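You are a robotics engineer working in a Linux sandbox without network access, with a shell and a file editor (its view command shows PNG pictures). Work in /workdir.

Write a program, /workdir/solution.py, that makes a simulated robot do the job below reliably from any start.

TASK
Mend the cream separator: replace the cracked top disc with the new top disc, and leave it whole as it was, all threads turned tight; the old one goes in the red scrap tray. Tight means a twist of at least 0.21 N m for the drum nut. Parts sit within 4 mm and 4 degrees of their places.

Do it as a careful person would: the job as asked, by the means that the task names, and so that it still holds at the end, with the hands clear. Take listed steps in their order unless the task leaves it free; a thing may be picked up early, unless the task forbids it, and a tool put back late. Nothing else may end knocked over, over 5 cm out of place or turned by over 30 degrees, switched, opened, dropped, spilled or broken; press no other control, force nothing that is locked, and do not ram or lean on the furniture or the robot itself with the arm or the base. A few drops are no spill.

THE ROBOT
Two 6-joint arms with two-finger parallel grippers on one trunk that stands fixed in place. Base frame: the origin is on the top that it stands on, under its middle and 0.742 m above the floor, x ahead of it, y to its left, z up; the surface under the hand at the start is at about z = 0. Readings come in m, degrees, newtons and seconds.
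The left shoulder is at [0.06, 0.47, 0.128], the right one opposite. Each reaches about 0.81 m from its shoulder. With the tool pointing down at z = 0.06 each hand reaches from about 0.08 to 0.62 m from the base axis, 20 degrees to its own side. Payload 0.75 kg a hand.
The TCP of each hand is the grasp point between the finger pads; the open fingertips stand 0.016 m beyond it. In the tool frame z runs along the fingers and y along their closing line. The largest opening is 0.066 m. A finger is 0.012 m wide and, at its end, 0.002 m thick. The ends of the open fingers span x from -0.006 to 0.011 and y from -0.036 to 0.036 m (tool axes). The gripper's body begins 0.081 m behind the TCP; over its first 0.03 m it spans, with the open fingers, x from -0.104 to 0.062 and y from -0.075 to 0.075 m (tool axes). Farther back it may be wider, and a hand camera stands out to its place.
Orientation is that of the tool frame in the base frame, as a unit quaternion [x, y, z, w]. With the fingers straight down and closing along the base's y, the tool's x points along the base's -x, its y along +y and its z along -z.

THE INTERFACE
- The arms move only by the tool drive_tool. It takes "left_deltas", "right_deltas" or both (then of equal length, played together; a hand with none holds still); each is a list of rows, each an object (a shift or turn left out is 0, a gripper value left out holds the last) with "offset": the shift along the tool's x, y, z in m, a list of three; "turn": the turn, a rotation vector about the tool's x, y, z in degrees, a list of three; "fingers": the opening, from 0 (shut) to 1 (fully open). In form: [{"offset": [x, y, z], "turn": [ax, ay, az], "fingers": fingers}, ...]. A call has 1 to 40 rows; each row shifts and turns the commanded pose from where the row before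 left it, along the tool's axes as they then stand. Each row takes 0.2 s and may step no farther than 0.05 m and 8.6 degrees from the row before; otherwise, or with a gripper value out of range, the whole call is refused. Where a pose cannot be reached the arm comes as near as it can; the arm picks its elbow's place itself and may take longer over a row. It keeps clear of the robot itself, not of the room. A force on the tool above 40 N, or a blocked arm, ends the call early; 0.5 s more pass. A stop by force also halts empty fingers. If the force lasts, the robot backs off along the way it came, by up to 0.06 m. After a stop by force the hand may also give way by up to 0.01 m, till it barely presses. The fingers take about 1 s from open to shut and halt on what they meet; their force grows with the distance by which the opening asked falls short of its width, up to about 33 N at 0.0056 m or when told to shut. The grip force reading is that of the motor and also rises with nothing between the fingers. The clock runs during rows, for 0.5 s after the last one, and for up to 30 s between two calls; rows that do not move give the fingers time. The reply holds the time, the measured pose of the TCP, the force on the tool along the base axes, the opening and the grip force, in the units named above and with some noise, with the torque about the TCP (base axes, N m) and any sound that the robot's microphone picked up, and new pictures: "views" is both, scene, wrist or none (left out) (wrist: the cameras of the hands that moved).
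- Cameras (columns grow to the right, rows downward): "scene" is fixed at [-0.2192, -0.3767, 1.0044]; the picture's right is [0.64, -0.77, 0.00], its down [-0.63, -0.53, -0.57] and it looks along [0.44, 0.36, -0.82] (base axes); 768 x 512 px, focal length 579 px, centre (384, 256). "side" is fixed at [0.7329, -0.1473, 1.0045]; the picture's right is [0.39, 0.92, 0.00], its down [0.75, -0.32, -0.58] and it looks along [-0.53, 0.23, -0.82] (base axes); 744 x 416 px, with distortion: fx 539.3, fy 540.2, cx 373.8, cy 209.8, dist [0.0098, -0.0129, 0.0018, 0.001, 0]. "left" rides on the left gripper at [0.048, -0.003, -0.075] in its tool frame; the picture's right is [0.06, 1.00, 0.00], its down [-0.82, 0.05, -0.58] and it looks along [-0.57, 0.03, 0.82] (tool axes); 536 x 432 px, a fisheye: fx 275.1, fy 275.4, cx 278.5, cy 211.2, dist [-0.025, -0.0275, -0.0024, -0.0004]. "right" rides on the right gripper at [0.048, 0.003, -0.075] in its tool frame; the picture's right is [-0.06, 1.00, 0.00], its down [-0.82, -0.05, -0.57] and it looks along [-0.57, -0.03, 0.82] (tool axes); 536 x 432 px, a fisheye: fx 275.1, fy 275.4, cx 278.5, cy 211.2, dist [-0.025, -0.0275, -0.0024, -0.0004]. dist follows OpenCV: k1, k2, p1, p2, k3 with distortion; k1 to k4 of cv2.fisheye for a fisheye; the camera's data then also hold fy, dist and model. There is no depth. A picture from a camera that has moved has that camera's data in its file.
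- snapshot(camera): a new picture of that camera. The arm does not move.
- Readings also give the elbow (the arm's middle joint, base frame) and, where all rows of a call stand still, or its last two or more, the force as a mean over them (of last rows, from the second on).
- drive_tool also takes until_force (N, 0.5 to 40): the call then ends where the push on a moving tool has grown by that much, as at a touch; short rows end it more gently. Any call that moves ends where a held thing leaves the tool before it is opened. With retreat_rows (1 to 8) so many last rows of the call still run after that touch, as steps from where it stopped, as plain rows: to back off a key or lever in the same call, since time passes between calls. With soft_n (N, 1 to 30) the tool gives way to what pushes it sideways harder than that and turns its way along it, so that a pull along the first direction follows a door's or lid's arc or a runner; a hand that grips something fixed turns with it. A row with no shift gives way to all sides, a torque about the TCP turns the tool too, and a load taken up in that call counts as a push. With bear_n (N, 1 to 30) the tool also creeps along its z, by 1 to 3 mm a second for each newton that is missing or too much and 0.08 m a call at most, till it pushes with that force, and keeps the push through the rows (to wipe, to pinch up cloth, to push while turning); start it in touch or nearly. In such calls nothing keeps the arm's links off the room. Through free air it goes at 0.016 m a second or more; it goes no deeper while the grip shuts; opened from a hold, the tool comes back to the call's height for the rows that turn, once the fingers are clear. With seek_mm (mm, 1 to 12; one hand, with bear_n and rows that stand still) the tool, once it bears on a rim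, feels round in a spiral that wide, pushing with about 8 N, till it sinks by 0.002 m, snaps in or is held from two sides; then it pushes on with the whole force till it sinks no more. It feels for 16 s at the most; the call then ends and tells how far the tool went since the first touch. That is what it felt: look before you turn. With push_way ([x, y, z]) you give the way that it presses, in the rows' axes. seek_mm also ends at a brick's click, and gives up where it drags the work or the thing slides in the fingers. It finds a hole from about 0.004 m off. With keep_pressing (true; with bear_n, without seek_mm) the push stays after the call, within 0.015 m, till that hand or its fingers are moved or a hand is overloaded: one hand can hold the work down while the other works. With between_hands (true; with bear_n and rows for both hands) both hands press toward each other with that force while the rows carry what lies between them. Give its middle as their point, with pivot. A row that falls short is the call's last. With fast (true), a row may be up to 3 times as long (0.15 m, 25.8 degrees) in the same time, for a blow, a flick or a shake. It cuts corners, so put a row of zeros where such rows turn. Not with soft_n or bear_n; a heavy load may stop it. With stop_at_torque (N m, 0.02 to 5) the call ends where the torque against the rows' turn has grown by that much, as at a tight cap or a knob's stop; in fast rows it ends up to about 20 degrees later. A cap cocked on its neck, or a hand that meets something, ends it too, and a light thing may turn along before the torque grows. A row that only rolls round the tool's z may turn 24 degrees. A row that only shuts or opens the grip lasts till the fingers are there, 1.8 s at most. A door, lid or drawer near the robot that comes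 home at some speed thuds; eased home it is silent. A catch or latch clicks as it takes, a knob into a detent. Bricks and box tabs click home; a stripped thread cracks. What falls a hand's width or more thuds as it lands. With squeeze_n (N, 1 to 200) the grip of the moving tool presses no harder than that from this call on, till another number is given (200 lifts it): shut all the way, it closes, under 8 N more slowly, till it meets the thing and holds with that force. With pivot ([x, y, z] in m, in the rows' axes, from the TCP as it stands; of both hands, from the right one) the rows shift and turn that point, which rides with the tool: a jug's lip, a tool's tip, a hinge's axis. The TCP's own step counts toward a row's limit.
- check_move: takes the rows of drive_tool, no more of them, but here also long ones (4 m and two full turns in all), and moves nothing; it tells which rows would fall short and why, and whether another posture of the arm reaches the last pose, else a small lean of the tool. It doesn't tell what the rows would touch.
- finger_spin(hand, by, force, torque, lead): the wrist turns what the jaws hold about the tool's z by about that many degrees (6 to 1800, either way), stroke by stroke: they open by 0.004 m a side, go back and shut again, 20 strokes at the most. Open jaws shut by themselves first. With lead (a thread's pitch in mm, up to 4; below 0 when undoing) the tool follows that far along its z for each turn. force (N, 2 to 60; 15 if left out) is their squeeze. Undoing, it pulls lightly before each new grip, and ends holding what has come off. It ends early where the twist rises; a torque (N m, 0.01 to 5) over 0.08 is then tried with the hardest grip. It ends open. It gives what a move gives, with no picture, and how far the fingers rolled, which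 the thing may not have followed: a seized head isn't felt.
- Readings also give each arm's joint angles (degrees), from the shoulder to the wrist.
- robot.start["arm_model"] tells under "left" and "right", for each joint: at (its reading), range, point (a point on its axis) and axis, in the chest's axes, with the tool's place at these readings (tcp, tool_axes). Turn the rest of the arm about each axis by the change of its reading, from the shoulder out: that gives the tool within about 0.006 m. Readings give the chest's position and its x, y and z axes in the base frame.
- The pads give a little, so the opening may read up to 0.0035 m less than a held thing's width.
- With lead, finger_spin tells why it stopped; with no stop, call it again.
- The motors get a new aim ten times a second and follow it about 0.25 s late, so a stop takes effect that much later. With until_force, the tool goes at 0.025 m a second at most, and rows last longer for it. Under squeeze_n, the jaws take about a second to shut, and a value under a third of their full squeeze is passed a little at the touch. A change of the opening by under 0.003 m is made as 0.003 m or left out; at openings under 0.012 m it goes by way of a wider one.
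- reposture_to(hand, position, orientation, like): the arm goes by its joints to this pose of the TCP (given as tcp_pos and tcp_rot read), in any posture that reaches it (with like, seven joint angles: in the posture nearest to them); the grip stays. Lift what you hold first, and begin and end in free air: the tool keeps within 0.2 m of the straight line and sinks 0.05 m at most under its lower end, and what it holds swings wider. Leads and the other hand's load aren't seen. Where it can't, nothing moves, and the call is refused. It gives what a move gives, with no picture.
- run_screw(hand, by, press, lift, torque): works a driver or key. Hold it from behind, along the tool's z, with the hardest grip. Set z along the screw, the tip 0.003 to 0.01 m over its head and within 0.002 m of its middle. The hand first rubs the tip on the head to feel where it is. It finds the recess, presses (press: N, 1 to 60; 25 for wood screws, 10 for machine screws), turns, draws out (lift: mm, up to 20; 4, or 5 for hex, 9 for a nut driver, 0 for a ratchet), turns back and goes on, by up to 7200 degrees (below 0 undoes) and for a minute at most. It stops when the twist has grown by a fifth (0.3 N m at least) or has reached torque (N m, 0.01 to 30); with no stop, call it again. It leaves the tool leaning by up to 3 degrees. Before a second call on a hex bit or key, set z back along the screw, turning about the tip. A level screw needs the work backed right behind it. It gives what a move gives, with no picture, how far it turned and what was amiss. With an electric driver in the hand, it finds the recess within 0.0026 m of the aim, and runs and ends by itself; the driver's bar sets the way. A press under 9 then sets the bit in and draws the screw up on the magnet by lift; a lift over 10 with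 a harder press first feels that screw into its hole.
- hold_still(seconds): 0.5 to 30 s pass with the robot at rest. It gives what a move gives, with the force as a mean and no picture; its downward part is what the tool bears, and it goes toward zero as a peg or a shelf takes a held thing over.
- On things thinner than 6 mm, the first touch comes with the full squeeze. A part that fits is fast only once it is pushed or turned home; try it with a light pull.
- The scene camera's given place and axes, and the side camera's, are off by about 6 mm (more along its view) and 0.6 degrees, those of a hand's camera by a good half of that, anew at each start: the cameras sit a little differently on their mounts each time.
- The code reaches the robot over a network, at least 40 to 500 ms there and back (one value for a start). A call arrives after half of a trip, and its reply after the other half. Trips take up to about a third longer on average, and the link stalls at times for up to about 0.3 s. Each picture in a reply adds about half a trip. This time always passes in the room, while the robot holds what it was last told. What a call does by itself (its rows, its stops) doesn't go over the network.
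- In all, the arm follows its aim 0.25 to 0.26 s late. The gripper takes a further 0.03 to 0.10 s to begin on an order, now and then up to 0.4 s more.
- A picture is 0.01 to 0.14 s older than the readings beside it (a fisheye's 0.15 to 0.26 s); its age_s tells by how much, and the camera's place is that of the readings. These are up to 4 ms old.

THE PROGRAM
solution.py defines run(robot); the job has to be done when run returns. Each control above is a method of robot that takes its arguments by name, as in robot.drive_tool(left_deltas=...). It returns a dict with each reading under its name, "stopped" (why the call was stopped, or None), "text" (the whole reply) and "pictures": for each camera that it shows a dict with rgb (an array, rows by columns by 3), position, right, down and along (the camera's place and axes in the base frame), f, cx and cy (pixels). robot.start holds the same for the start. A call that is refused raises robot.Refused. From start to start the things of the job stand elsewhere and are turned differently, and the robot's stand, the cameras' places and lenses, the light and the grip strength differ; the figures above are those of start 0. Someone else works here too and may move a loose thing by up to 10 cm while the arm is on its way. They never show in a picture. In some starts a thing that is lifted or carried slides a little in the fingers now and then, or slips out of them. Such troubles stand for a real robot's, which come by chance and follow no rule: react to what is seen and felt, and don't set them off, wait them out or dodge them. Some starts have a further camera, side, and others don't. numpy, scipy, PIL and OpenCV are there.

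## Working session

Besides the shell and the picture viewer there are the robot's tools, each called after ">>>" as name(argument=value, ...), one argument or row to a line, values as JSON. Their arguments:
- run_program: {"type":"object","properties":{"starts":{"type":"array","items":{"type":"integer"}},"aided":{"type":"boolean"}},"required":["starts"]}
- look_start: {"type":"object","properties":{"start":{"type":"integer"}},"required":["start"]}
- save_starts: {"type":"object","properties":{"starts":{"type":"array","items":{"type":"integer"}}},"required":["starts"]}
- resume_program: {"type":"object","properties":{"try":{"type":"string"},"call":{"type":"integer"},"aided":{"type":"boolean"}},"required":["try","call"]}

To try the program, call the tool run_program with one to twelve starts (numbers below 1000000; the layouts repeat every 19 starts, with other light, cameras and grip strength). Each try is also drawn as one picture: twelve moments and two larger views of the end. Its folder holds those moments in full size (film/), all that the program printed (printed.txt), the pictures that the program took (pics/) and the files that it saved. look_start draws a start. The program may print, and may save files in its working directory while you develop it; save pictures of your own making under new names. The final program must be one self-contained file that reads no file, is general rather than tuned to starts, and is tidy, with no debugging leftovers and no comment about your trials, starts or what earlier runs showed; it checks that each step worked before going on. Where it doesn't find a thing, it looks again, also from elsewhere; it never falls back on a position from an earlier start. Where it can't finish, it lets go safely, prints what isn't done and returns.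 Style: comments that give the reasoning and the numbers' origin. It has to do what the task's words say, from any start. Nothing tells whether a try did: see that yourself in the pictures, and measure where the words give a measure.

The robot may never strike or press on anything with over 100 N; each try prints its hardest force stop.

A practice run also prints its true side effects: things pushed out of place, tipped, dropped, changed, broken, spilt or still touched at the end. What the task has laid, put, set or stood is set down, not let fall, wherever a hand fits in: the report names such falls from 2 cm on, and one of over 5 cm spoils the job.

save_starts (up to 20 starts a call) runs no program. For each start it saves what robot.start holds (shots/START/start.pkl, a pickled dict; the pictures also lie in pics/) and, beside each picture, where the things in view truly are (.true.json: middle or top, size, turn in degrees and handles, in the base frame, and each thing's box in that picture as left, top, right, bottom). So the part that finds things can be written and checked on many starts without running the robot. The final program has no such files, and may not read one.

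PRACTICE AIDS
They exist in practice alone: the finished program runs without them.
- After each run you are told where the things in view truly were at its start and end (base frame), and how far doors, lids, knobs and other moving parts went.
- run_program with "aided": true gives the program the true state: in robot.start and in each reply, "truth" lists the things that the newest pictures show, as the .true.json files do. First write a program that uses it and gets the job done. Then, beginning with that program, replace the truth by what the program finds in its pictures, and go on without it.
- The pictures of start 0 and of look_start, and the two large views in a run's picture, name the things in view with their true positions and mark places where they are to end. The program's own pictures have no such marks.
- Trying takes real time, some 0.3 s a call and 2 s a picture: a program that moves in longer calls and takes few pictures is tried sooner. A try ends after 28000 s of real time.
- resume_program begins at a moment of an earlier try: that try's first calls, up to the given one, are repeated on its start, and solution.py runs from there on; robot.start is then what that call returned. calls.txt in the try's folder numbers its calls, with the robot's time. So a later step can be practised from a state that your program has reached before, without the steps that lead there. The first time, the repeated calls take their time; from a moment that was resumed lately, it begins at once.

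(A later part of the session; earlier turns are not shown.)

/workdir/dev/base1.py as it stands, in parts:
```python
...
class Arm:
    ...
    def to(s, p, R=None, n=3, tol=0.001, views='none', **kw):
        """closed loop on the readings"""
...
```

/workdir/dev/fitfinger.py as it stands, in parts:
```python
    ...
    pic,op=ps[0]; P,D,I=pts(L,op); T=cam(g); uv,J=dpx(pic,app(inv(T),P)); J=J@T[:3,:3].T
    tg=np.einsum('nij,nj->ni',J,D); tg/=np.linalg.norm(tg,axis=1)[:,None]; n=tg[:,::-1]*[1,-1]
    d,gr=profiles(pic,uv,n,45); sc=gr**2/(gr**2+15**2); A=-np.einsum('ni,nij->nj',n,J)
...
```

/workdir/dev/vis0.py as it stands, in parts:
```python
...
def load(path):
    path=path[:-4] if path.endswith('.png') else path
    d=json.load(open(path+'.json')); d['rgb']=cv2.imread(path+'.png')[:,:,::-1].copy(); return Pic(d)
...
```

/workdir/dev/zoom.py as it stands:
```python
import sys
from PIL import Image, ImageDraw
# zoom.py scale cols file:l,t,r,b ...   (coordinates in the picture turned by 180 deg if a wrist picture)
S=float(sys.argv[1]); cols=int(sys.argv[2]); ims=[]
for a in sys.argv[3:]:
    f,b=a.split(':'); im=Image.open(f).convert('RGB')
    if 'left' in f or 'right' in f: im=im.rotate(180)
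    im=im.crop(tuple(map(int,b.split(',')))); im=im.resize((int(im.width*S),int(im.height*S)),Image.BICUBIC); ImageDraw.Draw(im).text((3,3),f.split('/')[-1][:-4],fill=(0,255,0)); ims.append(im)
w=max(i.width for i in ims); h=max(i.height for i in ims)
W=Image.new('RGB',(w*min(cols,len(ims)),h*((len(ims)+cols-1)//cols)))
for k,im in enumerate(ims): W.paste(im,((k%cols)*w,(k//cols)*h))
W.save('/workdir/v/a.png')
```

View /workdir/v/a.png

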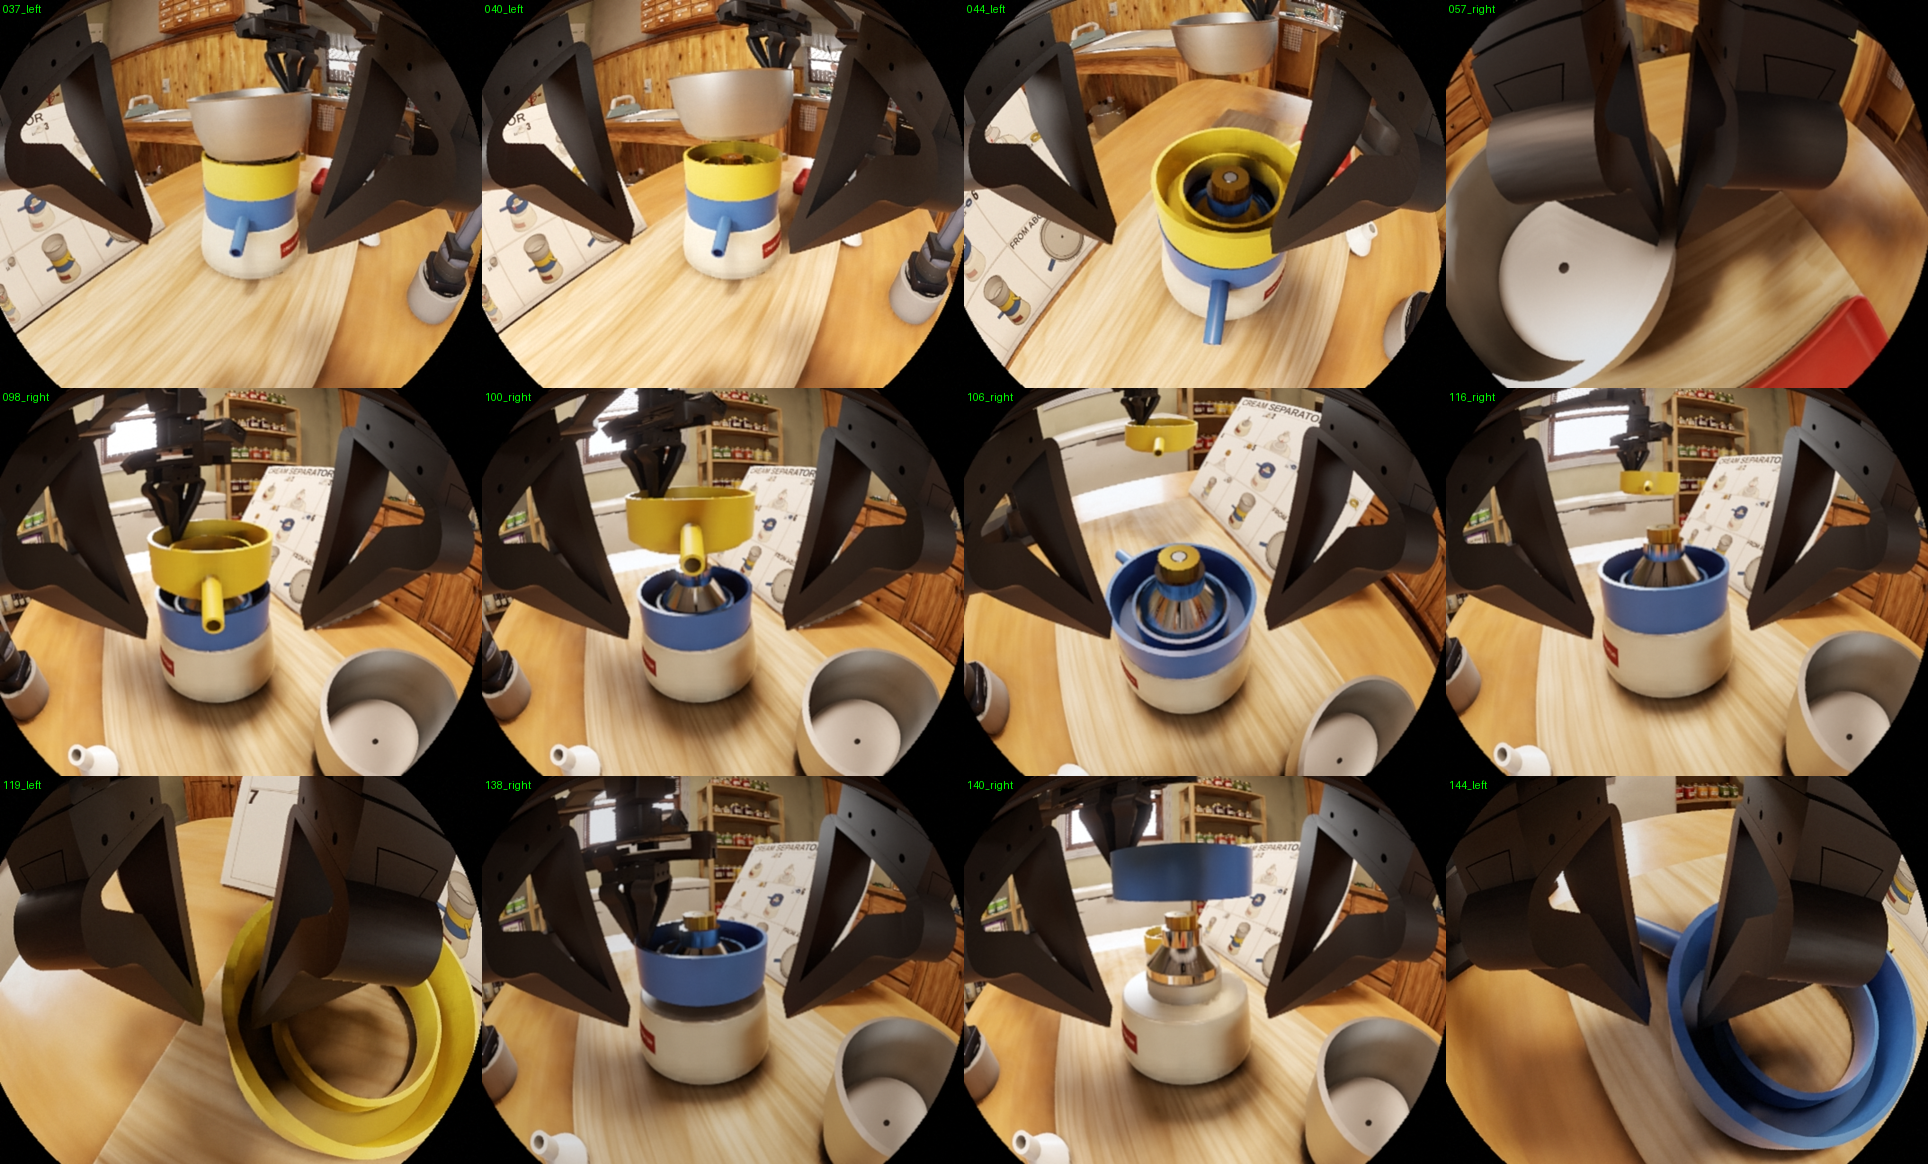

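```bash
mkdir -p /workdir/src; cd /workdir; python3 - <<'E'
import pickle,numpy as np
s=pickle.load(open('shots/0/start.pkl','rb'))
print(s.keys())
import pprint; pprint.pprint(s['arm_model'],width=200,compact=True)
s2=pickle.load(open('shots/5/start.pkl','rb')); pprint.pprint(s2['arm_model']['right'],width=200,compact=True)
for k,p in s['pictures'].items(): print(k,{a:b for a,b in p.items() if a!='rgb'})
print(s['text'])
E
cat runs/010_start0/printed.txt | cut -c1-260 | head -70
```

```text
dict_keys(['stopped', 'text', 'clock', 'left_tcp_pos', 'left_tcp_rot', 'left_wrist_force', 'left_wrist_torque', 'left_opening', 'left_grasp_force', 'left_joint angles', 'left_elbow', 'right_tcp_pos', 'right_tcp_rot', 'right_wrist_force', 'right_wrist_torque', 'right_opening', 'right_grasp_force', 'right_joint angles', 'right_elbow', 'chest position', 'chest axes', 'pictures', 'arm_model'])
{'left': {'at': [0.2, -19.13, 0.01, 90.84, -0.16, 108.82, 0.06],
          'axis': [[0.0, 0.0, -1.0], [0.0034, 1.0, 0.0], [0.0, 0.0, 0.0], [0.0034, 1.0, 0.0], [-0.9495, 0.0033, -0.3138], [0.0026, 1.0, 0.0026], [0.0092, -0.0026, 1.0]],
          'point': [[0.06, 0.47, -0.048], [0.06, 0.47, 0.0], [0.06, 0.47, 0.0], [0.018, 0.4701, 0.303], [0.2078, 0.4695, 0.3658], [0.3028, 0.4692, 0.3971], [0.3018, 0.4694, 0.2924]],
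          'range': [[-175.0, 175.0], [-104.0, 70.0], [0.0, 0.0], [2.0, 178.0], [-175.0, 175.0], [-105.0, 126.0], [-175.0, 175.0]],
          'slides': [False, False, False, False, False, False, False],
          'tcp': [0.301, 0.4697, 0.1974],
          'tool_axes': [[-1.0, 0.0007, 0.0084], [0.0007, 1.0, 0.0026], [-0.0084, 0.0026, -1.0]]},
 'right': {'at': [49.13, 6.93, 0.0, 50.21, 0.07, 123.65, 48.92],
           'axis': [[0.0, 0.0, 1.0], [-0.7562, 0.6543, 0.0], [0.0, 0.0, 0.0], [-0.7562, 0.6543, 0.0], [0.5497, 0.6353, 0.5425], [-0.7567, 0.6538, 0.0011], [-0.0098, -0.0097, -0.9999]],
           'point': [[0.06, -0.47, -0.048], [0.06, -0.47, 0.0], [0.06, -0.47, 0.0], [0.1224, -0.3979, 0.2907], [0.2323, -0.2709, 0.3992], [0.2873, -0.2073, 0.4534], [0.2862, -0.2084, 0.3487]],
           'range': [[-175.0, 175.0], [-104.0, 70.0], [0.0, 0.0], [2.0, 178.0], [-175.0, 175.0], [-105.0, 126.0], [-175.0, 175.0]],
           'slides': [False, False, False, False, False, False, False],
           'tcp': [0.2854, -0.2093, 0.2537],
           'tool_axes': [[-1.0, -0.0035, 0.0091], [-0.0036, 0.9999, -0.0097], [-0.009, -0.0097, -0.9999]]}}
{'at': [35.6, -10.63, 0.0, 70.98, 0.06, 120.31, 35.53],
 'axis': [[0.0, 0.0, 1.0], [-0.5821, 0.8131, 0.0], [0.0, 0.0, 0.0], [-0.5821, 0.8131, 0.0], [0.7067, 0.5059, 0.4947], [-0.5825, 0.8129, 0.0009], [-0.0099, -0.006, -0.9999]],
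 'point': [[0.06, -0.47, -0.048], [0.06, -0.47, 0.0], [0.06, -0.47, 0.0], [0.0626, -0.4681, 0.3059], [0.2039, -0.367, 0.4048], [0.2746, -0.3164, 0.4543], [0.2736, -0.317, 0.3495]],
 'range': [[-175.0, 175.0], [-104.0, 70.0], [0.0, 0.0], [2.0, 178.0], [-175.0, 175.0], [-105.0, 126.0], [-175.0, 175.0]],
 'slides': [False, False, False, False, False, False, False],
 'tcp': [0.2727, -0.3176, 0.2545],
 'tool_axes': [[-1.0, -0.0008, 0.0091], [-0.0009, 1.0, -0.006], [-0.0091, -0.006, -0.9999]]}
scene {'position': array([-0.2192, -0.3767,  1.0044]), 'right': array([ 0.6394, -0.7689,  0.    ]), 'down': array([-0.6316, -0.5252, -0.5703]), 'along': array([ 0.4385,  0.3646, -0.8214]), 'f': 579.3, 'cx': 384.0, 'cy': 256.0, 'age_s': 0.065}
right {'position': array([ 0.2385, -0.2057,  0.4561]), 'right': array([ 0.0575,  0.9983, -0.0112]), 'down': array([ 0.8209, -0.041 ,  0.5696]), 'along': array([ 0.5682, -0.0419, -0.8218]), 'f': 275.1, 'cx': 278.5, 'cy': 211.2, 'fy': 275.4, 'dist': array([-0.025 , -0.0275, -0.0024, -0.0004]), 'model': 'fisheye', 'age_s': 0.181}
left {'position': array([0.2541, 0.467 , 0.4013]), 'right': array([-0.0576,  0.9983,  0.0018]), 'down': array([0.8208, 0.0463, 0.5694]), 'along': array([ 0.5684,  0.0343, -0.8221]), 'f': 275.1, 'cx': 278.5, 'cy': 211.2, 'fy': 275.4, 'dist': array([-0.025 , -0.0275, -0.0024, -0.0004]), 'model': 'fisheye', 'age_s': 0.187}
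side {'position': array([ 0.7329, -0.1473,  1.0045]), 'right': array([0.3911, 0.9203, 0.    ]), 'down': array([ 0.7512, -0.3193, -0.5778]), 'along': array([-0.5318,  0.226 , -0.8162]), 'f': 539.3, 'cx': 373.8, 'cy': 209.8, 'fy': 540.2, 'dist': array([ 0.0098, -0.0129,  0.0018,  0.001 ,  0.    ]), 'model': 'radial', 'age_s': 0.098}
clock: 0.0
left_tcp_pos: [0.301, 0.4698, 0.3254]
left_tcp_rot: [0.0, 1.0, 0.001, -0.004]
left_wrist_force: [0.0, -1.5, 0.1]
left_wrist_torque: [0.01, 0.03, -0.01]
left_opening: 0.066
left_grasp_force: 0.1
left_joint angles: [0.2, -19.1, 0.0, 90.8, -0.2, 108.8, 0.1]
left_elbow: [0.0181, 0.4703, 0.431]
right_tcp_pos: [0.2852, -0.2093, 0.3816]
right_tcp_rot: [-0.002, 1.0, -0.005, -0.004]
right_wrist_force: [-0.3, 0.0, 0.2]
right_wrist_torque: [0.01, -0.02, 0.02]
right_opening: 0.066
right_grasp_force: 0.1
right_joint angles: [49.1, 6.9, 0.0, 50.2, 0.1, 123.6, 48.9]
right_elbow: [0.1219, -0.3979, 0.4191]
chest position: [-0.0001, -0.0001, 0.1278]
chest axes: [[1.0, 0.0, 0.0], [0.0, 1.0, 0.0], [0.0, 0.0, 1.0]]
3 384s r go [ 0.304 -0.006  0.205] err [ 0.5  0.  -1.2] [-0.3  0.1  0. ] F [-0.8 -2.5 -1.6] T [ 0.07 -0.01 -0.01] op 0.0268 32.8  
6 388s r to1 [ 0.305 -0.006  0.19 ] err [ 0.1  0.5 -0.5] [ 0.1 -0.1 -0.2] F [0.4 1.1 1. ] T [-0.07  0.1   0.  ] op 0.0268 33.6  
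     new top disc [0.126, -0.126, 0.024] y156.0 t16; drum hood [0.305, -0.006, 0.123] y-90.0 t0; skim milk spout [0.23, 0.221, 0.032] y113.0 t0; cream spout [0.374, 0.267, 0.036] y-109.0 t0; milk bowl [0.394, -0.211, 0.05] y-92.0 t0; drum nut [0.306, -0.009, 0
11 394s r to2 [ 0.305 -0.006  0.18 ] err [-0.5 -1.  -0.7] [-0.2  0.   0. ] F [ 0.9  1.  -1.7] T [ 0.04 -0.07  0.02] op 0.0268 33.2  
     new top disc [0.126, -0.126, 0.024] y156.0 t16; drum hood [0.305, -0.006, 0.123] y-90.0 t0; skim milk spout [0.23, 0.221, 0.032] y113.0 t0; cream spout [0.374, 0.267, 0.036] y-109.0 t0; milk bowl [0.394, -0.211, 0.05] y-92.0 t0; drum nut [0.306, -0.011, 0
     new top disc [0.126, -0.126, 0.024] y156.0 t16; drum hood [0.305, -0.006, 0.123] y-90.0 t0; skim milk spout [0.23, 0.221, 0.032] y113.0 t0; cream spout [0.374, 0.267, 0.036] y-109.0 t0; milk bowl [0.394, -0.211, 0.05] y-92.0 t0; drum nut [0.306, -0.011, 0
13 399s r to1 [ 0.19 -0.18  0.19] err [-0.3 -0.4 -0.5] [-0.3  0.1  0. ] F [0.8 1.9 0.5] T [-0.01  0.02 -0.03] op 0.0268 32.5  
18 406s r to2 [ 0.19 -0.18  0.05] err [-1.5 -1.3 -1.9] [-0.2  0.3 -0.1] F [-0.6 -0.7 -0.5] T [ 0.06 -0.02  0.02] op 0.0268 32.4  
     new top disc [0.126, -0.126, 0.024] y156.0 t16; drum hood [0.305, -0.006, 0.123] y-90.0 t0; skim milk spout [0.23, 0.221, 0.032] y113.0 t0; cream spout [0.374, 0.267, 0.036] y-109.0 t0; milk bowl [0.394, -0.211, 0.05] y-92.0 t0; drum nut [0.19, -0.185, 0.
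19 408s r go [ 0.187 -0.18   0.016] err [ 2.7  1.4 13.2] [ 0.8 -0.3 -0. ] F [0.5 0.9 1.2] T [ 0.12 -0.1   0.01] op 0.0268 32.9 stopped in row 8 (right hand): the force on the tool changed by as much as was asked; the commanded pose now lies on the row's line, 
[('hood', [0.305, -0.006, 0.123], -90.0, 0, [0.072, 0.072, 0.042]), (' nut', [0.191, -0.183, 0.018], 179.0, 0, [0.03, 0.03, 0.012])]
20 410s r grip [ 0.19  -0.179  0.029] err [-1.1 -1.9 -0.2] [-0.5  0.2  0. ] F [ 0.1  0.1 -1.4] T [ 0.05 -0.05 -0.02] op 0.0458 0.2  
21 412s r go [ 0.19  -0.179  0.079] err [-3.  -5.4 -6.3] [-1.7  0.8  0. ] F [ 0.2  0.1 -2. ] T [ 0.09 -0.03  0.  ] op 0.0458 0.1  
22 414s r go [ 0.19  -0.179  0.179] err [-2.3 -2.9 -8. ] [-1.7  0.8  0. ] F [ 0.2 -0.8 -0.9] T [ 0.1  -0.01 -0.02] op 0.0458 0.1  
27 421s r to2 [ 0.305 -0.006  0.185] err [0.4 1.4 0.7] [ 0.2 -0.  -0.3] F [-1.9 -2.6 -2. ] T [ 0.03 -0.08 -0.01] op 0.0658 0.1  
     new top disc [0.126, -0.126, 0.024] y156.0 t16; drum hood [0.305, -0.006, 0.123] y-90.0 t0; skim milk spout [0.23, 0.221, 0.032] y113.0 t0; cream spout [0.374, 0.267, 0.036] y-109.0 t0; milk bowl [0.394, -0.211, 0.05] y-92.0 t0; drum nut [0.191, -0.183, 0
30 426s r to1 [ 0.305 -0.006  0.146] err [-0.1 -0.2 -0.8] [-0.2  0.1  0.1] F [0.6 0.4 1.8] T [-0.07  0.    0.01] op 0.0528 0.1  
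     new top disc [0.126, -0.126, 0.024] y156.0 t16; drum hood [0.305, -0.006, 0.123] y-90.0 t0; skim milk spout [0.23, 0.221, 0.032] y113.0 t0; cream spout [0.374, 0.267, 0.036] y-109.0 t0; milk bowl [0.394, -0.211, 0.05] y-92.0 t0; drum nut [0.191, -0.183, 0
     new top disc [0.126, -0.126, 0.024] y156.0 t16; drum hood [0.305, -0.006, 0.123] y-90.0 t0; skim milk spout [0.23, 0.221, 0.032] y113.0 t0; cream spout [0.374, 0.267, 0.036] y-109.0 t0; milk bowl [0.394, -0.211, 0.05] y-92.0 t0; drum nut [0.191, -0.183, 0
31 428s r grip [ 0.305 -0.005  0.145] err [-2.2  0.6 -0.6] [-0.4  0.3 -0.1] F [ 0.5 -0.3  2.2] T [ 0.16  0.06 -0.02] op 0.0372 33.3  
32 430s r go [ 0.305 -0.005  0.165] err [-3.  -1.4 -7.7] [-1.3  0.7  0. ] F [-1.7 -2.2 -2.4] T [ 0.07 -0.06 -0.03] op 0.0372 32.9  
     new top disc [0.126, -0.126, 0.024] y156.0 t16; drum hood [0.304, -0.008, 0.136] y-90.0 t1; skim milk spout [0.23, 0.221, 0.032] y113.0 t0; cream spout [0.374, 0.267, 0.036] y-109.0 t0; milk bowl [0.394, -0.211, 0.05] y-92.0 t0; drum nut [0.191, -0.183, 0
[('hood', [0.304, -0.008, 0.136], -90.0, 1, [0.072, 0.072, 0.042]), (' nut', [0.191, -0.183, 0.018], 179.0, 0, [0.03, 0.03, 0.012])]
33 433s r go [ 0.305 -0.005  0.185] err [-3.1 -1.2 -6.7] [-1.3  0.7  0. ] F [-2.2 -4.  -2. ] T [ 0.11 -0.02 -0.01] op 0.0372 33.6  
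     new top disc [0.126, -0.126, 0.024] y156.0 t16; drum hood [0.304, -0.008, 0.157] y-90.0 t1; skim milk spout [0.23, 0.221, 0.032] y113.0 t0; cream spout [0.374, 0.267, 0.036] y-109.0 t0; milk bowl [0.394, -0.211, 0.05] y-92.0 t0; drum nut [0.191, -0.183, 0
[('hood', [0.304, -0.008, 0.157], -90.0, 1, [0.072, 0.072, 0.042]), (' nut', [0.191, -0.183, 0.018], 179.0, 0, [0.03, 0.03, 0.012]), ('disc', [0.305, -0.006, 0.119], -90.0, 0, [0.058, 0.055, 0.033])]
34 437s r go [ 0.305 -0.005  0.21 ] err [-2.9 -1.1 -5.6] [-1.1  0.6  0. ] F [-2.1 -3.4 -2.5] T [ 0.07 -0.02 -0.03] op 0.0372 33.3  
     new top disc [0.126, -0.126, 0.024] y156.0 t16; drum hood [0.305, -0.008, 0.183] y-90.0 t1; skim milk spout [0.23, 0.221, 0.032] y113.0 t0; cream spout [0.374, 0.267, 0.036] y-109.0 t0; milk bowl [0.394, -0.211, 0.05] y-92.0 t0; drum nut [0.191, -0.183, 0
[('hood', [0.305, -0.008, 0.183], -90.0, 1, [0.072, 0.072, 0.042]), (' nut', [0.191, -0.183, 0.018], 179.0, 0, [0.03, 0.03, 0.012]), ('disc', [0.305, -0.006, 0.119], -90.0, 0, [0.058, 0.055, 0.033])]
36 441s r to1 [ 0.26 -0.17  0.2 ] err [-0.4  0.4  0.3] [0.1 0.  0.3] F [ 1.3  1.9 -0.9] T [-0.08  0.03  0.  ] op 0.0371 33.1  
39 445s r to1 [ 0.26  -0.17   0.075] err [-0.5  0.5 -0.5] [-0.3  0.2 -0.2] F [ 0.9  0.6 -1. ] T [-0.05  0.04  0.  ] op 0.0371 33.4  
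     new top disc [0.126, -0.126, 0.024] y156.0 t16; drum hood [0.262, -0.17, 0.053] y-90.0 t10; skim milk spout [0.23, 0.221, 0.032] y113.0 t0; cream spout [0.374, 0.267, 0.036] y-109.0 t0; milk bowl [0.394, -0.211, 0.05] y-92.0 t0; drum nut [0.191, -0.183, 0
40 447s r go [ 0.26  -0.169  0.042] err [-1.2 -1.7 13.6] [-0.8  0.4 -0.3] F [-0.1 -0.6 -1.8] T [ 0.1  -0.03 -0.02] op 0.037 32.9 stopped in row 7 (right hand): the force on the tool changed by as much as was asked; the commanded pose now lies on the row's line
[('hood', [0.261, -0.172, 0.034], -92.0, 1, [0.072, 0.072, 0.042]), (' nut', [0.191, -0.183, 0.018], 179.0, 0, [0.03, 0.03, 0.012]), ('disc', [0.305, -0.006, 0.119], -90.0, 0, [0.058, 0.055, 0.033])]
41 449s r grip [ 0.259 -0.171  0.055] err [0.1 0.2 0.3] [0. 0. 0.] F [ 0.1  0.2 -0.4] T [ 0.02 -0.01 -0.02] op 0.059 0.0  
42 451s r go [ 0.259 -0.171  0.105] err [-1.7 -1.  -3.9] [-0.3  0.5  0.2] F [ 0.1  0.2 -1.6] T [ 0.07 -0.08  0.  ] op 0.059 0.1  
43 453s r go [ 0.259 -0.171  0.185] err [-1.5 -0.3 -4. ] [-0.2  0.4  0.3] F [-0.4  0.7 -2.4] T [ 0.07  0.01 -0.04] op 0.059 0.1  
48 460s r to2 [ 0.305 -0.006  0.185] err [-0.2  1.1  0.3] [ 0.2 -0.1 -0. ] F [-0.1  0.3  1.6] T [-0.01  0.   -0.04] op 0.066 0.0  
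     new top disc [0.126, -0.126, 0.024] y156.0 t16; drum hood [0.261, -0.172, 0.033] y-92.0 t0; skim milk spout [0.23, 0.221, 0.032] y113.0 t0; cream spout [0.374, 0.267, 0.036] y-109.0 t0; milk bowl [0.394, -0.211, 0.05] y-92.0 t0; drum nut [0.191, -0.183, 0
[{'name': 'new top disc', 'centre': [0.126, -0.126, 0.024], 'size': [0.058, 0.055, 0.033], 'yaw': 156.0, 'tilt': 16, 'foot_top_z': [-0.003, 0.05]}, {'name': 'drum hood', 'centre': [0.261, -0.172, 0.033], 'size': [0.072, 0.072, 0.042], 'yaw': -92.0, 'tilt': 0, 
53 467s r to2 [ 0.305 -0.006  0.14 ] err [ 0.3 -0.2  2.9] [-0.1 -0.1 -0. ] F [-1.3 -1.7 -1. ] T [0.03 0.   0.01] op 0.046 0.2  
     new top disc [0.126, -0.126, 0.024] y156.0 t16; drum hood [0.261, -0.172, 0.033] y-92.0 t0; skim milk spout [0.23, 0.221, 0.032] y113.0 t0; cream spout [0.374, 0.267, 0.036] y-109.0 t0; milk bowl [0.394, -0.211, 0.05] y-92.0 t0; drum nut [0.191, -0.183, 0
     new top disc [0.126, -0.126, 0.024] y156.0 t16; drum hood [0.261, -0.172, 0.033] y-92.0 t0; skim milk spout [0.23, 0.221, 0.032] y113.0 t0; cream spout [0.374, 0.267, 0.036] y-109.0 t0; milk bowl [0.394, -0.211, 0.05] y-92.0 t0; drum nut [0.191, -0.183, 0
54 469s r grip [ 0.304 -0.006  0.137] err [-1.   1.1  6.1] [ 0.2 -0.3  0.2] F [-1.1 -1.3  0.2] T [0.   0.01 0.02] op 0.0233 33.2  
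55 472s r go [ 0.304 -0.006  0.157] err [-1.4  0.5  1. ] [-0.1  0.   0.3] F [-1.3 -3.2 -1.4] T [ 0.1  -0.06 -0.03] op 0.0233 32.6  
     new top disc [0.126, -0.126, 0.024] y156.0 t16; drum hood [0.261, -0.172, 0.033] y-92.0 t0; skim milk spout [0.23, 0.221, 0.032] y113.0 t0; cream spout [0.374, 0.267, 0.036] y-109.0 t0; milk bowl [0.394, -0.211, 0.05] y-92.0 t0; drum nut [0.191, -0.183, 0
[('hood', [0.261, -0.172, 0.033], -92.0, 0, [0.072, 0.072, 0.042]), (' nut', [0.191, -0.183, 0.018], 179.0, 0, [0.03, 0.03, 0.012]), ('disc', [0.304, -0.007, 0.134], -92.0, 0, [0.058, 0.055, 0.033])]
56 475s r go [ 0.304 -0.006  0.177] err [-0.7  1.1  2.7] [-0.  -0.1  0.3] F [-1.  -3.9 -1.8] T [ 0.08 -0.04 -0.02] op 0.0233 32.7  
     new top disc [0.126, -0.126, 0.024] y156.0 t16; drum hood [0.261, -0.172, 0.033] y-92.0 t0; skim milk spout [0.23, 0.221, 0.032] y113.0 t0; cream spout [0.374, 0.267, 0.036] y-109.0 t0; milk bowl [0.394, -0.211, 0.05] y-92.0 t0; drum nut [0.191, -0.183, 0
[('hood', [0.261, -0.172, 0.033], -92.0, 0, [0.072, 0.072, 0.042]), (' nut', [0.191, -0.183, 0.018], 179.0, 0, [0.03, 0.03, 0.012]), ('disc', [0.305, -0.006, 0.155], -92.0, 0, [0.058, 0.055, 0.033])]
57 478s r go [ 0.304 -0.006  0.202] err [-0.4  0.5  4.5] [ 0.2 -0.3  0.2] F [-2.  -3.8 -1.9] T [ 0.08 -0.02  0.01] op 0.0233 32.9  
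     new top disc [0.126, -0.126, 0.024] y156.0 t16; drum hood [0.261, -0.172, 0.033] y-92.0 t0; skim milk spout [0.23, 0.221, 0.032] y113.0 t0; cream spout [0.374, 0.267, 0.036] y-109.0 t0; milk bowl [0.394, -0.211, 0.05] y-92.0 t0; drum nut [0.191, -0.183, 0
[('hood', [0.261, -0.172, 0.033], -92.0, 0, [0.072, 0.072, 0.042]), (' nut', [0.191, -0.183, 0.018], 179.0, 0, [0.03, 0.03, 0.012]), ('disc', [0.305, -0.007, 0.182], -92.0, 0, [0.058, 0.055, 0.033])]
60 484s r to1 [ 0.22 -0.3   0.2 ] err [ 0.3 -0.3  0.4] [ 0.2 -0.2 -0. ] F [1.2 1.9 1.2] T [ 0.05 -0.03 -0.01] op 0.0232 32.7  
     new top disc [0.126, -0.126, 0.024] y156.0 t16; drum hood [0.261, -0.172, 0.033] y-92.0 t0; skim milk spout [0.23, 0.221, 0.032] y113.0 t0; cream spout [0.374, 0.267, 0.036] y-109.0 t0; milk bowl [0.394, -0.211, 0.05] y-92.0 t0; drum nut [0.191, -0.183, 0
65 491s r to2 [ 0.22 -0.3   0.07] err [ 0.  -0.7 -1.5] [-0.4 -0.1 -0. ] F [ 0.8  1.7 -1.6] T [ 0.03 -0.01 -0.02] op 0.0232 32.6  
     new top disc [0.126, -0.126, 0.024] y156.0 t16; drum hood [0.261, -0.172, 0.033] y-92.0 t0; skim milk spout [0.23, 0.221, 0.032] y113.0 t0; cream spout [0.374, 0.267, 0.036] y-109.0 t0; milk bowl [0.394, -0.211, 0.05] y-92.0 t0; drum nut [0.191, -0.183, 0
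66 493s r go [ 0.218 -0.304  0.037] err [ 2.6  3.7 20.2] [ 0.9 -0.7 -0.2] F [0.6 0.5 1.2] T [ 0.2  -0.12 -0.01] op 0.0232 32.6 stopped in row 6 (right hand): the force on the tool changed by as much as was asked; the commanded pose now lies on the row's line, 
[('hood', [0.261, -0.172, 0.033], -92.0, 0, [0.072, 0.072, 0.042]), (' nut', [0.191, -0.183, 0.018], 179.0, 0, [0.03, 0.03, 0.012]), ('disc', [0.223, -0.302, 0.033], -105.0, 0, [0.058, 0.055, 0.033])]
67 495s r grip [ 0.221 -0.3    0.057] err [-0.7 -0.5  0.2] [-0.2  0.3  0. ] F [ 0.3  0.8 -1.7] T [ 0.08 -0.06 -0.01] op 0.0461 0.1  
68 497s r go [ 0.221 -0.3    0.107] err [-3.4 -2.5 -4.4] [-0.8  0.8  0.1] F [ 0.  -0.2 -2.2] T [ 0.05 -0.05 -0.02] op 0.0461 0.0  
69 499s r go [ 0.221 -0.3    0.197] err [-0.7 -0.5 -5.4] [-0.8  0.8  0.1] F [ 0.6 -0.2 -0.9] T [ 0.04 -0.02  0.05] op 0.0461 0.0  
74 507s r to2 [ 0.305 -0.006  0.185] err [ 1.3  2.1 -0.3] [ 0.1 -0.2 -0.2] F [0.3 1.9 0.8] T [-0.02  0.08  0.02] op 0.066 0.2  
     new top disc [0.126, -0.126, 0.024] y156.0 t16; drum hood [0.261, -0.172, 0.033] y-92.0 t0; skim milk spout [0.23, 0.221, 0.032] y113.0 t0; cream spout [0.374, 0.267, 0.036] y-109.0 t0; milk bowl [0.394, -0.211, 0.05] y-92.0 t0; drum nut [0.191, -0.183, 0
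77 511s r to1 [ 0.285 -0.046  0.17 ] err [0.1 0.  0.7] [ 0.2 -0.  -0.1] F [0.9 2.4 1. ] T [0.02 0.04 0.  ] op 0.066 0.1  
     new top disc [0.126, -0.126, 0.024] y156.0 t16; drum hood [0.261, -0.172, 0.033] y-92.0 t0; skim milk spout [0.23, 0.221, 0.032] y113.0 t0; cream spout [0.374, 0.267, 0.036] y-109.0 t0; milk bowl [0.394, -0.211, 0.05] y-92.0 t0; drum nut [0.191, -0.183, 0
     new top disc [0.126, -0.126, 0.024] y156.0 t16; drum hood [0.261, -0.172, 0.033] y-92.0 t0; skim milk spout [0.23, 0.221, 0.032] y113.0 t0; cream spout [0.374, 0.267, 0.036] y-109.0 t0; milk bowl [0.394, -0.211, 0.05] y-92.0 t0; drum nut [0.191, -0.183, 0
```

```bash
cd /workdir; cat > src/a_geometry.py <<'E'
import cv2
import numpy as np
from scipy.spatial.transform import Rotation

MM = 0.001
DEG = np.pi / 180
UP = np.array([0.0, 0.0, 1.0])


# ------------------------------------------------------------------ rigid motions

def pose(at=(0, 0, 0), turn=(0, 0, 0)):
    """A 4 x 4 pose from a place and a rotation (a vector in radians, or a matrix)."""
    T = np.eye(4)
    T[:3, :3] = turn if np.ndim(turn) == 2 else Rotation.from_rotvec(np.array(turn, float)).as_matrix()
    T[:3, 3] = at
    return T


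def inverse(T):
    return pose(-T[:3, :3].T @ T[:3, 3], T[:3, :3].T)


def carry(T, points):
    return np.asarray(points) @ T[:3, :3].T + T[:3, 3]


def turn_of(T):
    return Rotation.from_matrix(T[:3, :3]).as_rotvec()


def unit(v):
    return v / (np.linalg.norm(v, axis=-1, keepdims=True) + 1e-12)


def screw(twist):
    """The motion that a small twist (shift, then turn about the origin) leads to."""
    shift, turn = twist[:3], twist[3:]
    swirl = np.cross(turn, shift)
    return pose(shift + swirl / 2 + np.cross(turn, swirl) / 6, turn)


def adjoint(T):
    """Rewrites a twist given in the frame T in the axes of T's parent."""
    A = np.zeros((6, 6))
    A[:3, :3] = A[3:, 3:] = T[:3, :3]
    A[:3, 3:] = np.cross(T[:3, 3], T[:3, :3].T).T
    return A


def spread(side, up, tilt, spin):
    """The covariance of a pose, from standard deviations in mm and degrees."""
    return np.diag(np.square([side * MM, side * MM, up * MM, tilt * DEG, tilt * DEG, spin * DEG]))


# ------------------------------------------------------------------ shapes

class Lathe:
    """A solid of revolution. Its outline lists (radius, height) in mm with the solid on the
    left, and how well the circle at that corner and the flank after it show in a picture."""

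    def __init__(self, outline, place=np.eye(4)):
        outline = np.array(outline, float)
        self.corners = np.vstack([outline[:, :2], outline[:1, :2]]) * MM
        self.circles, self.flanks = outline[:, 2], outline[:, 3]
        self.place = place

    def contour(self, eye, gap):
        """Points, tangents and weights of the edges as seen from the eye, about gap apart,
        and for each a way off the surface, from where its visibility is tested."""
        eye = carry(inverse(self.place), eye)
        runs = np.diff(self.corners, axis=0)
        normals = unit(runs[:, ::-1] * [1, -1])
        rows = []
        for i, (r, z) in enumerate(self.corners[:-1]):
            if self.circles[i]:
                angles = np.linspace(0, 2 * np.pi, int(np.clip(6.3 * r / gap, 10, 160)), endpoint=False)
                out = unit(normals[i - 1] + normals[i])
                rows += [(a, r, z, 0, 1, 0, *out, self.circles[i], i, 0) for a in angles]
            # A flank's silhouette lies where its normal is square to the line of sight.
            count = int(np.linalg.norm(runs[i]) / gap)
            if self.flanks[i] and normals[i, 0] > 0.05:
                side = (r - normals[i, 1] / normals[i, 0] * (eye[2] - z)) / np.hypot(*eye[:2])
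                if abs(side) < 0.97:
                    along = unit(runs[i])
                    rows += [(np.arctan2(eye[1], eye[0]) + sign * np.arccos(side), *(self.corners[i] + t * runs[i]),
                              along[0], 0, along[1], *normals[i], self.flanks[i], i, t)
                             for t in (np.arange(count) + 0.5) / max(count, 1) for sign in (1, -1)]
        rows = np.array(rows).reshape(-1, 11)
        radial = np.c_[np.cos(rows[:, 0]), np.sin(rows[:, 0]), 0 * rows[:, 0]]
        points = radial * rows[:, 1:2] + UP * rows[:, 2:3]
        tangents = radial * rows[:, 3:4] + np.cross(UP, radial) * rows[:, 4:5] + UP * rows[:, 5:6]
        outward = radial * rows[:, 6:7] + UP * rows[:, 7:8]
        R = self.place[:3, :3]
        self.last = (rows, radial @ R.T, R[:, 2])
        return carry(self.place, points), tangents @ R.T, rows[:, 8], outward @ R.T

    def hides(self, points, eye):
        """Whether the way from each point to the eye passes through one of the outline's cones."""
        back = inverse(self.place)
        P = carry(back, points)
        E = carry(back, eye) - P
        r, z = self.corners[:-1].T
        dr, dz = np.diff(self.corners, axis=0).T
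        dz = np.where(np.abs(dz) < 2e-5, 2e-5, dz)
        start, rise = r + dr / dz * (P[:, 2:] - z), dr / dz * E[:, 2:]
        a = np.sum(E[:, :2] ** 2, 1)[:, None] - rise ** 2
        b = np.sum(P[:, :2] * E[:, :2], 1)[:, None] - start * rise
        c = np.sum(P[:, :2] ** 2, 1)[:, None] - start ** 2
        square = b * b - a * c
        hidden = np.zeros(len(P), bool)
        for sign in (1, -1):
            t = (sign * np.sqrt(np.maximum(square, 0)) - b) / a
            share = (P[:, 2:] + t * E[:, 2:] - z) / dz
            hidden |= np.any((square > 0) & (t > 0) & (t < 1) & (share >= 0) & (share <= 1), 1)
        return hidden


class Wire:
    """A closed line of edges through corners given in mm. It hides nothing."""

    def __init__(self, corners, weight=1.0):
        self.corners = np.vstack([corners, corners[:1]]) * MM
        self.weight = weight

    def contour(self, eye, gap):
        runs = np.diff(self.corners, axis=0)
        ends = np.r_[0, np.cumsum(np.linalg.norm(runs, axis=1))]
        marks = np.arange(gap / 2, ends[-1], gap)
        i = np.searchsorted(ends, marks) - 1
        points = self.corners[i] + unit(runs[i]) * (marks - ends[i])[:, None]
        return points, unit(runs[i]), np.full(len(i), self.weight), unit(eye - points)

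    def hides(self, points, eye):
        return np.zeros(len(points), bool)
E
cat > src/b_sight.py <<'E'


# ------------------------------------------------------------------ where things are believed to be

class Frame:
    """A pose relative to a parent (or to the room), with its error as a part of the belief."""

    def __init__(self, belief, local, covariance, parent=None):
        self.belief, self.local, self.parent = belief, local, parent
        self.index = belief.add(self, covariance)

    def pose(self):
        return self.local if self.parent is None else self.parent.pose() @ self.local

    def jacobian(self):
        """The twist of this frame in the room per unit of each of the belief's errors."""
        J = np.zeros((6, len(self.belief.covariance))) if self.parent is None else self.parent.jacobian()
        J[:, self.index] += adjoint(self.pose())
        return J

    def correct(self, error):
        self.local = self.local @ screw(error)

    def loosen(self, covariance):
        """Admits that the frame may have moved by that much, in its own axes."""
        self.belief.covariance[self.index, self.index] += covariance

    def reset(self, local, covariance, parent=None):
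        """Forgets all that was known of the pose."""
        self.local, self.parent = local, parent
        self.belief.covariance[self.index] = self.belief.covariance[:, self.index] = 0
        self.loosen(covariance)

    def hand_to(self, parent):
        """From now on the frame rides with another parent. Its place and doubt stay."""
        T, before = self.pose(), self.jacobian()
        self.parent, self.local = parent, T if parent is None else inverse(parent.pose()) @ T
        change = np.eye(len(self.belief.covariance))
        change[self.index] += adjoint(inverse(T)) @ (before - self.jacobian())
        self.belief.covariance = change @ self.belief.covariance @ change.T


class Part(Frame):
    """A thing on the table. Its frame lies in the middle of its foot, z up along its axis."""

    def __init__(self, belief, name, shapes):
        super().__init__(belief, pose((0, 0, -9)), np.zeros((6, 6)))
        self.name, self.shapes = name, shapes
        belief.parts.append(self)


class Belief:
    """One Kalman filter over the errors of arms, cameras and parts. Every picture ties some of
    them together, so the arms are calibrated while the parts are measured."""

    def __init__(self):
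        self.frames, self.parts, self.covariance = [], [], np.zeros((0, 0))

    def add(self, frame, covariance):
        index = slice(len(self.covariance), len(self.covariance) + len(covariance))
        self.frames.append(frame)
        self.covariance = np.pad(self.covariance, (0, len(covariance)))
        self.covariance[index, index] = covariance
        return index

    def correct(self, errors):
        for frame in self.frames:
            frame.correct(errors[frame.index])

    def learn(self, rows, misses, sigmas):
        """Takes in that rows @ errors equals misses, give or take sigmas."""
        gain = self.covariance @ rows.T @ np.linalg.inv(rows @ self.covariance @ rows.T + np.diag(np.square(sigmas)))
        self.correct(gain @ misses)
        self.covariance = self.covariance - gain @ rows @ self.covariance


# ------------------------------------------------------------------ pictures

class View:
    """One picture with its lens and the frame of its camera."""

    BINS = 8        # edges are sorted by their direction into so many bins

    def __init__(self, picture, camera):
        self.camera, self.rgb = camera, picture["rgb"]
        self.focal = np.array([picture["f"], picture.get("fy", picture["f"])])
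        self.centre = np.array([picture["cx"], picture["cy"]]) - 0.5      # pixel centres are whole numbers here
        self.fisheye = picture.get("model") == "fisheye"
        self.lens = np.array(picture.get("dist", np.zeros(5)), float)
        self.image = cv2.GaussianBlur(self.rgb.astype(np.float32), (0, 0), 0.7)
        self.open = np.zeros(self.rgb.shape[:2], np.uint8)       # 1 where the room can be seen
        self.open[3:-3, 3:-3] = 1
        self.nearness = {}

    def project(self, points):
        """The pixels of points given in the camera's axes."""
        x, y, z = np.moveaxis(points, -1, 0)
        k = self.lens
        if self.fisheye:
            r = np.hypot(x, y) + 1e-12
            angle = np.minimum(np.arctan2(r, z), 1.35)           # the lens's polynomial folds back beyond
            s = angle * angle
            scale = angle * (1 + s * (k[0] + s * (k[1] + s * (k[2] + s * k[3])))) / r
            u, v = x * scale, y * scale
        else:
            x, y = (np.clip(c / np.maximum(z, MM), -1.5, 1.5) for c in (x, y))
            s = x * x + y * y
            scale = 1 + s * (k[0] + s * (k[1] + s * k[4]))
            u = x * scale + 2 * k[2] * x * y + k[3] * (s + 2 * x * x)
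            v = y * scale + 2 * k[3] * x * y + k[2] * (s + 2 * y * y)
        return np.stack([u, v], -1) * self.focal + self.centre

    def pixels(self, points):
        return self.project(carry(inverse(self.camera.pose()), points))

    def read(self, layer, pixels, *first):
        """The values of a map at these pixels; beyond the picture, those of its border."""
        height, width = layer.shape[-2:]
        column = np.clip(pixels[..., 0] + 0.5, 0, width - 1).astype(int)
        row = np.clip(pixels[..., 1] + 0.5, 0, height - 1).astype(int)
        return layer[(*first, row, column)]

    def edge_map(self, blur):
        """For each direction, how much nearer to such an edge a pixel is than those around it.
        Taking off the surroundings keeps busy patches, like the leaflet, from attracting a fit."""
        if not self.nearness:
            even = 100 * np.log(self.image + 60)                 # lifts the edges in the shade
            dx, dy = cv2.Sobel(even, -1, 1, 0), cv2.Sobel(even, -1, 0, 1)
            edges = cv2.Canny((4 * dx).astype(np.int16), (4 * dy).astype(np.int16), 40, 75, L2gradient=True) > 0
            way = np.arctan2(np.sum(2 * dx * dy, 2), np.sum(dx * dx - dy * dy, 2)) / (2 * np.pi) * self.BINS
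            apart = [np.abs((way - b + self.BINS / 2) % self.BINS - self.BINS / 2) for b in range(self.BINS)]
            self.nearness[0] = [cv2.distanceTransform(np.uint8(~(edges & (a < 0.9) & (self.open > 0))), cv2.DIST_L2, 3)
                                for a in apart]
        if blur not in self.nearness:
            near = [np.exp(-0.5 * np.square(d / blur)) for d in self.nearness[0]]
            self.nearness[blur] = np.array([(n - 0.7 * cv2.blur(n, (41, 41))) * self.open for n in near])
        return self.nearness[blur]

    def snap(self, pixels, normals, sigma):
        """How far along its normal the likeliest edge lies from each pixel, and how sure that is."""
        steps = np.arange(-np.ceil(2.5 * sigma) - 1, np.ceil(2.5 * sigma) + 1.1, 0.5)
        line = pixels[:, None] + steps[:, None] * normals[:, None]
        colours = 0
        for aside in (-1.5, 0, 1.5):                             # a mean along the edge quiets the grain
            grid = np.float32(line + aside * (normals[:, None, ::-1] * [1, -1]))
            colours = colours + cv2.remap(self.image, grid[..., 0], grid[..., 1], cv2.INTER_CUBIC) / 3
        slope = np.linalg.norm(colours[:, 2:] - colours[:, :-2], axis=2)
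        before, here, after = slope[:, :-2], slope[:, 1:-1], slope[:, 2:]
        peak = (here >= before) & (here > after)
        offsets = steps[2:-2] + peak * 0.25 * (before - after) / np.minimum(before - 2 * here + after, -1e-6)
        faint = 0.03 * (colours[:, 2:-2].mean(2) + 60)           # the slope that grain and wood alone give
        sure = peak * here ** 2 / (here ** 2 + faint ** 2) * (0.6 + 0.4 * here / (here.max(1)[:, None] + 1e-6))
        best = np.argmax(sure * np.exp(-0.5 * np.square(offsets / sigma)), 1)
        each = np.arange(len(pixels))
        return offsets[each, best], sure[each, best]


class Outline:
    """The edges of some parts as one view ought to show them."""

    def __init__(self, view, parts, spacing=4.0):
        camera = view.camera.pose()
        eye, pieces = camera[:3, 3], []
        for number, part in enumerate(parts):
            T = part.pose()
            gap = spacing * np.linalg.norm(T[:3, 3] + 0.03 * T[:3, 2] - eye) / view.focal[0]
            for shape in part.shapes:
                points, tangents, weights, outward = shape.contour(carry(inverse(T), eye), gap)
                pieces.append((carry(T, points), tangents @ T[:3, :3].T, weights, outward @ T[:3, :3].T,
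                               np.full(len(points), number)))
        points, tangents, weights, outward, owners = map(np.concatenate, zip(*pieces))
        seen = np.ones(len(points), bool)
        for part in view.camera.belief.parts:
            back = inverse(part.pose())
            for shape in part.shapes:
                seen[seen] = ~shape.hides(carry(back, (points + 0.4 * MM * outward)[seen]), carry(back, eye))
        self.seen = seen
        self.points, self.weights, self.owners = points[seen], weights[seen], owners[seen]
        local = carry(inverse(camera), self.points)
        self.pixels = view.project(local)
        # How a pixel moves with its point, and from that the edge's normal in the picture.
        self.slopes = np.stack([view.project(local + 1e-5 * axis) - self.pixels for axis in camera[:3, :3]], 2) / 1e-5
        self.normals = unit(np.einsum("nij,nj->ni", self.slopes, tangents[seen]))[:, ::-1] * [1, -1]
        self.open = view.read(view.open, self.pixels) > 0
E
python3 - <<'E'
import json,glob
for s in (0,3,10):
  for t in json.load(open(f'/workdir/shots/{s}/pics/000_scene.true.json'))['things']:
    if 'tray' in t['name'] or 'scrap' in t['name'] or 'new' in t['name']: print(t)
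E
python3 dev/zoom.py 4 2 runs/010_start0/pics/336_left.png:160,60,390,330 runs/010_start0/pics/279_left.png:160,60,390,330 runs/010_start0/pics/345_right.png:140,160,370,430 runs/010_start0/pics/357_right.png:140,160,370,430
```

```text
{'name': 'new top disc', 'centre': [0.127, -0.126, 0.024], 'size': [0.058, 0.055, 0.033], 'yaw': 156.0, 'tilt': 16, 'foot_top_z': [-0.003, 0.05], 'box': [388, 355, 419, 388]}
{'name': 'scrap', 'top': [0.22, -0.3, 0.016], 'size': [0.119, 0.104], 'yaw': -90.0}
{'name': 'red scrap tray', 'centre': [0.22, -0.3, 0.026], 'size': [0.125, 0.11, 0.028], 'yaw': -90.0, 'tilt': 0, 'foot_top_z': [0.012, 0.04], 'box': [468, 347, 560, 436]}
{'name': 'new top disc', 'centre': [0.216, -0.004, 0.029], 'size': [0.058, 0.055, 0.033], 'yaw': 62.0, 'tilt': 0, 'foot_top_z': [0.012, 0.045], 'box': [440, 356, 474, 389]}
{'name': 'scrap', 'top': [0.3, -0.183, 0.016], 'size': [0.119, 0.104], 'yaw': -107.0}
{'name': 'red scrap tray', 'centre': [0.3, -0.183, 0.026], 'size': [0.125, 0.11, 0.028], 'yaw': -107.0, 'tilt': 0, 'foot_top_z': [0.012, 0.04], 'box': [456, 248, 542, 318]}
{'name': 'new top disc', 'centre': [0.176, -0.189, 0.024], 'size': [0.058, 0.055, 0.033], 'yaw': -19.0, 'tilt': 16, 'foot_top_z': [-0.002, 0.05], 'box': [501, 365, 534, 396]}
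{'name': 'scrap', 'top': [0.316, -0.266, 0.016], 'size': [0.119, 0.104], 'yaw': -24.0}
{'name': 'red scrap tray', 'centre': [0.316, -0.266, 0.026], 'size': [0.125, 0.11, 0.028], 'yaw': -24.0, 'tilt': 0, 'foot_top_z': [0.012, 0.04], 'box': [444, 284, 523, 347]}
```

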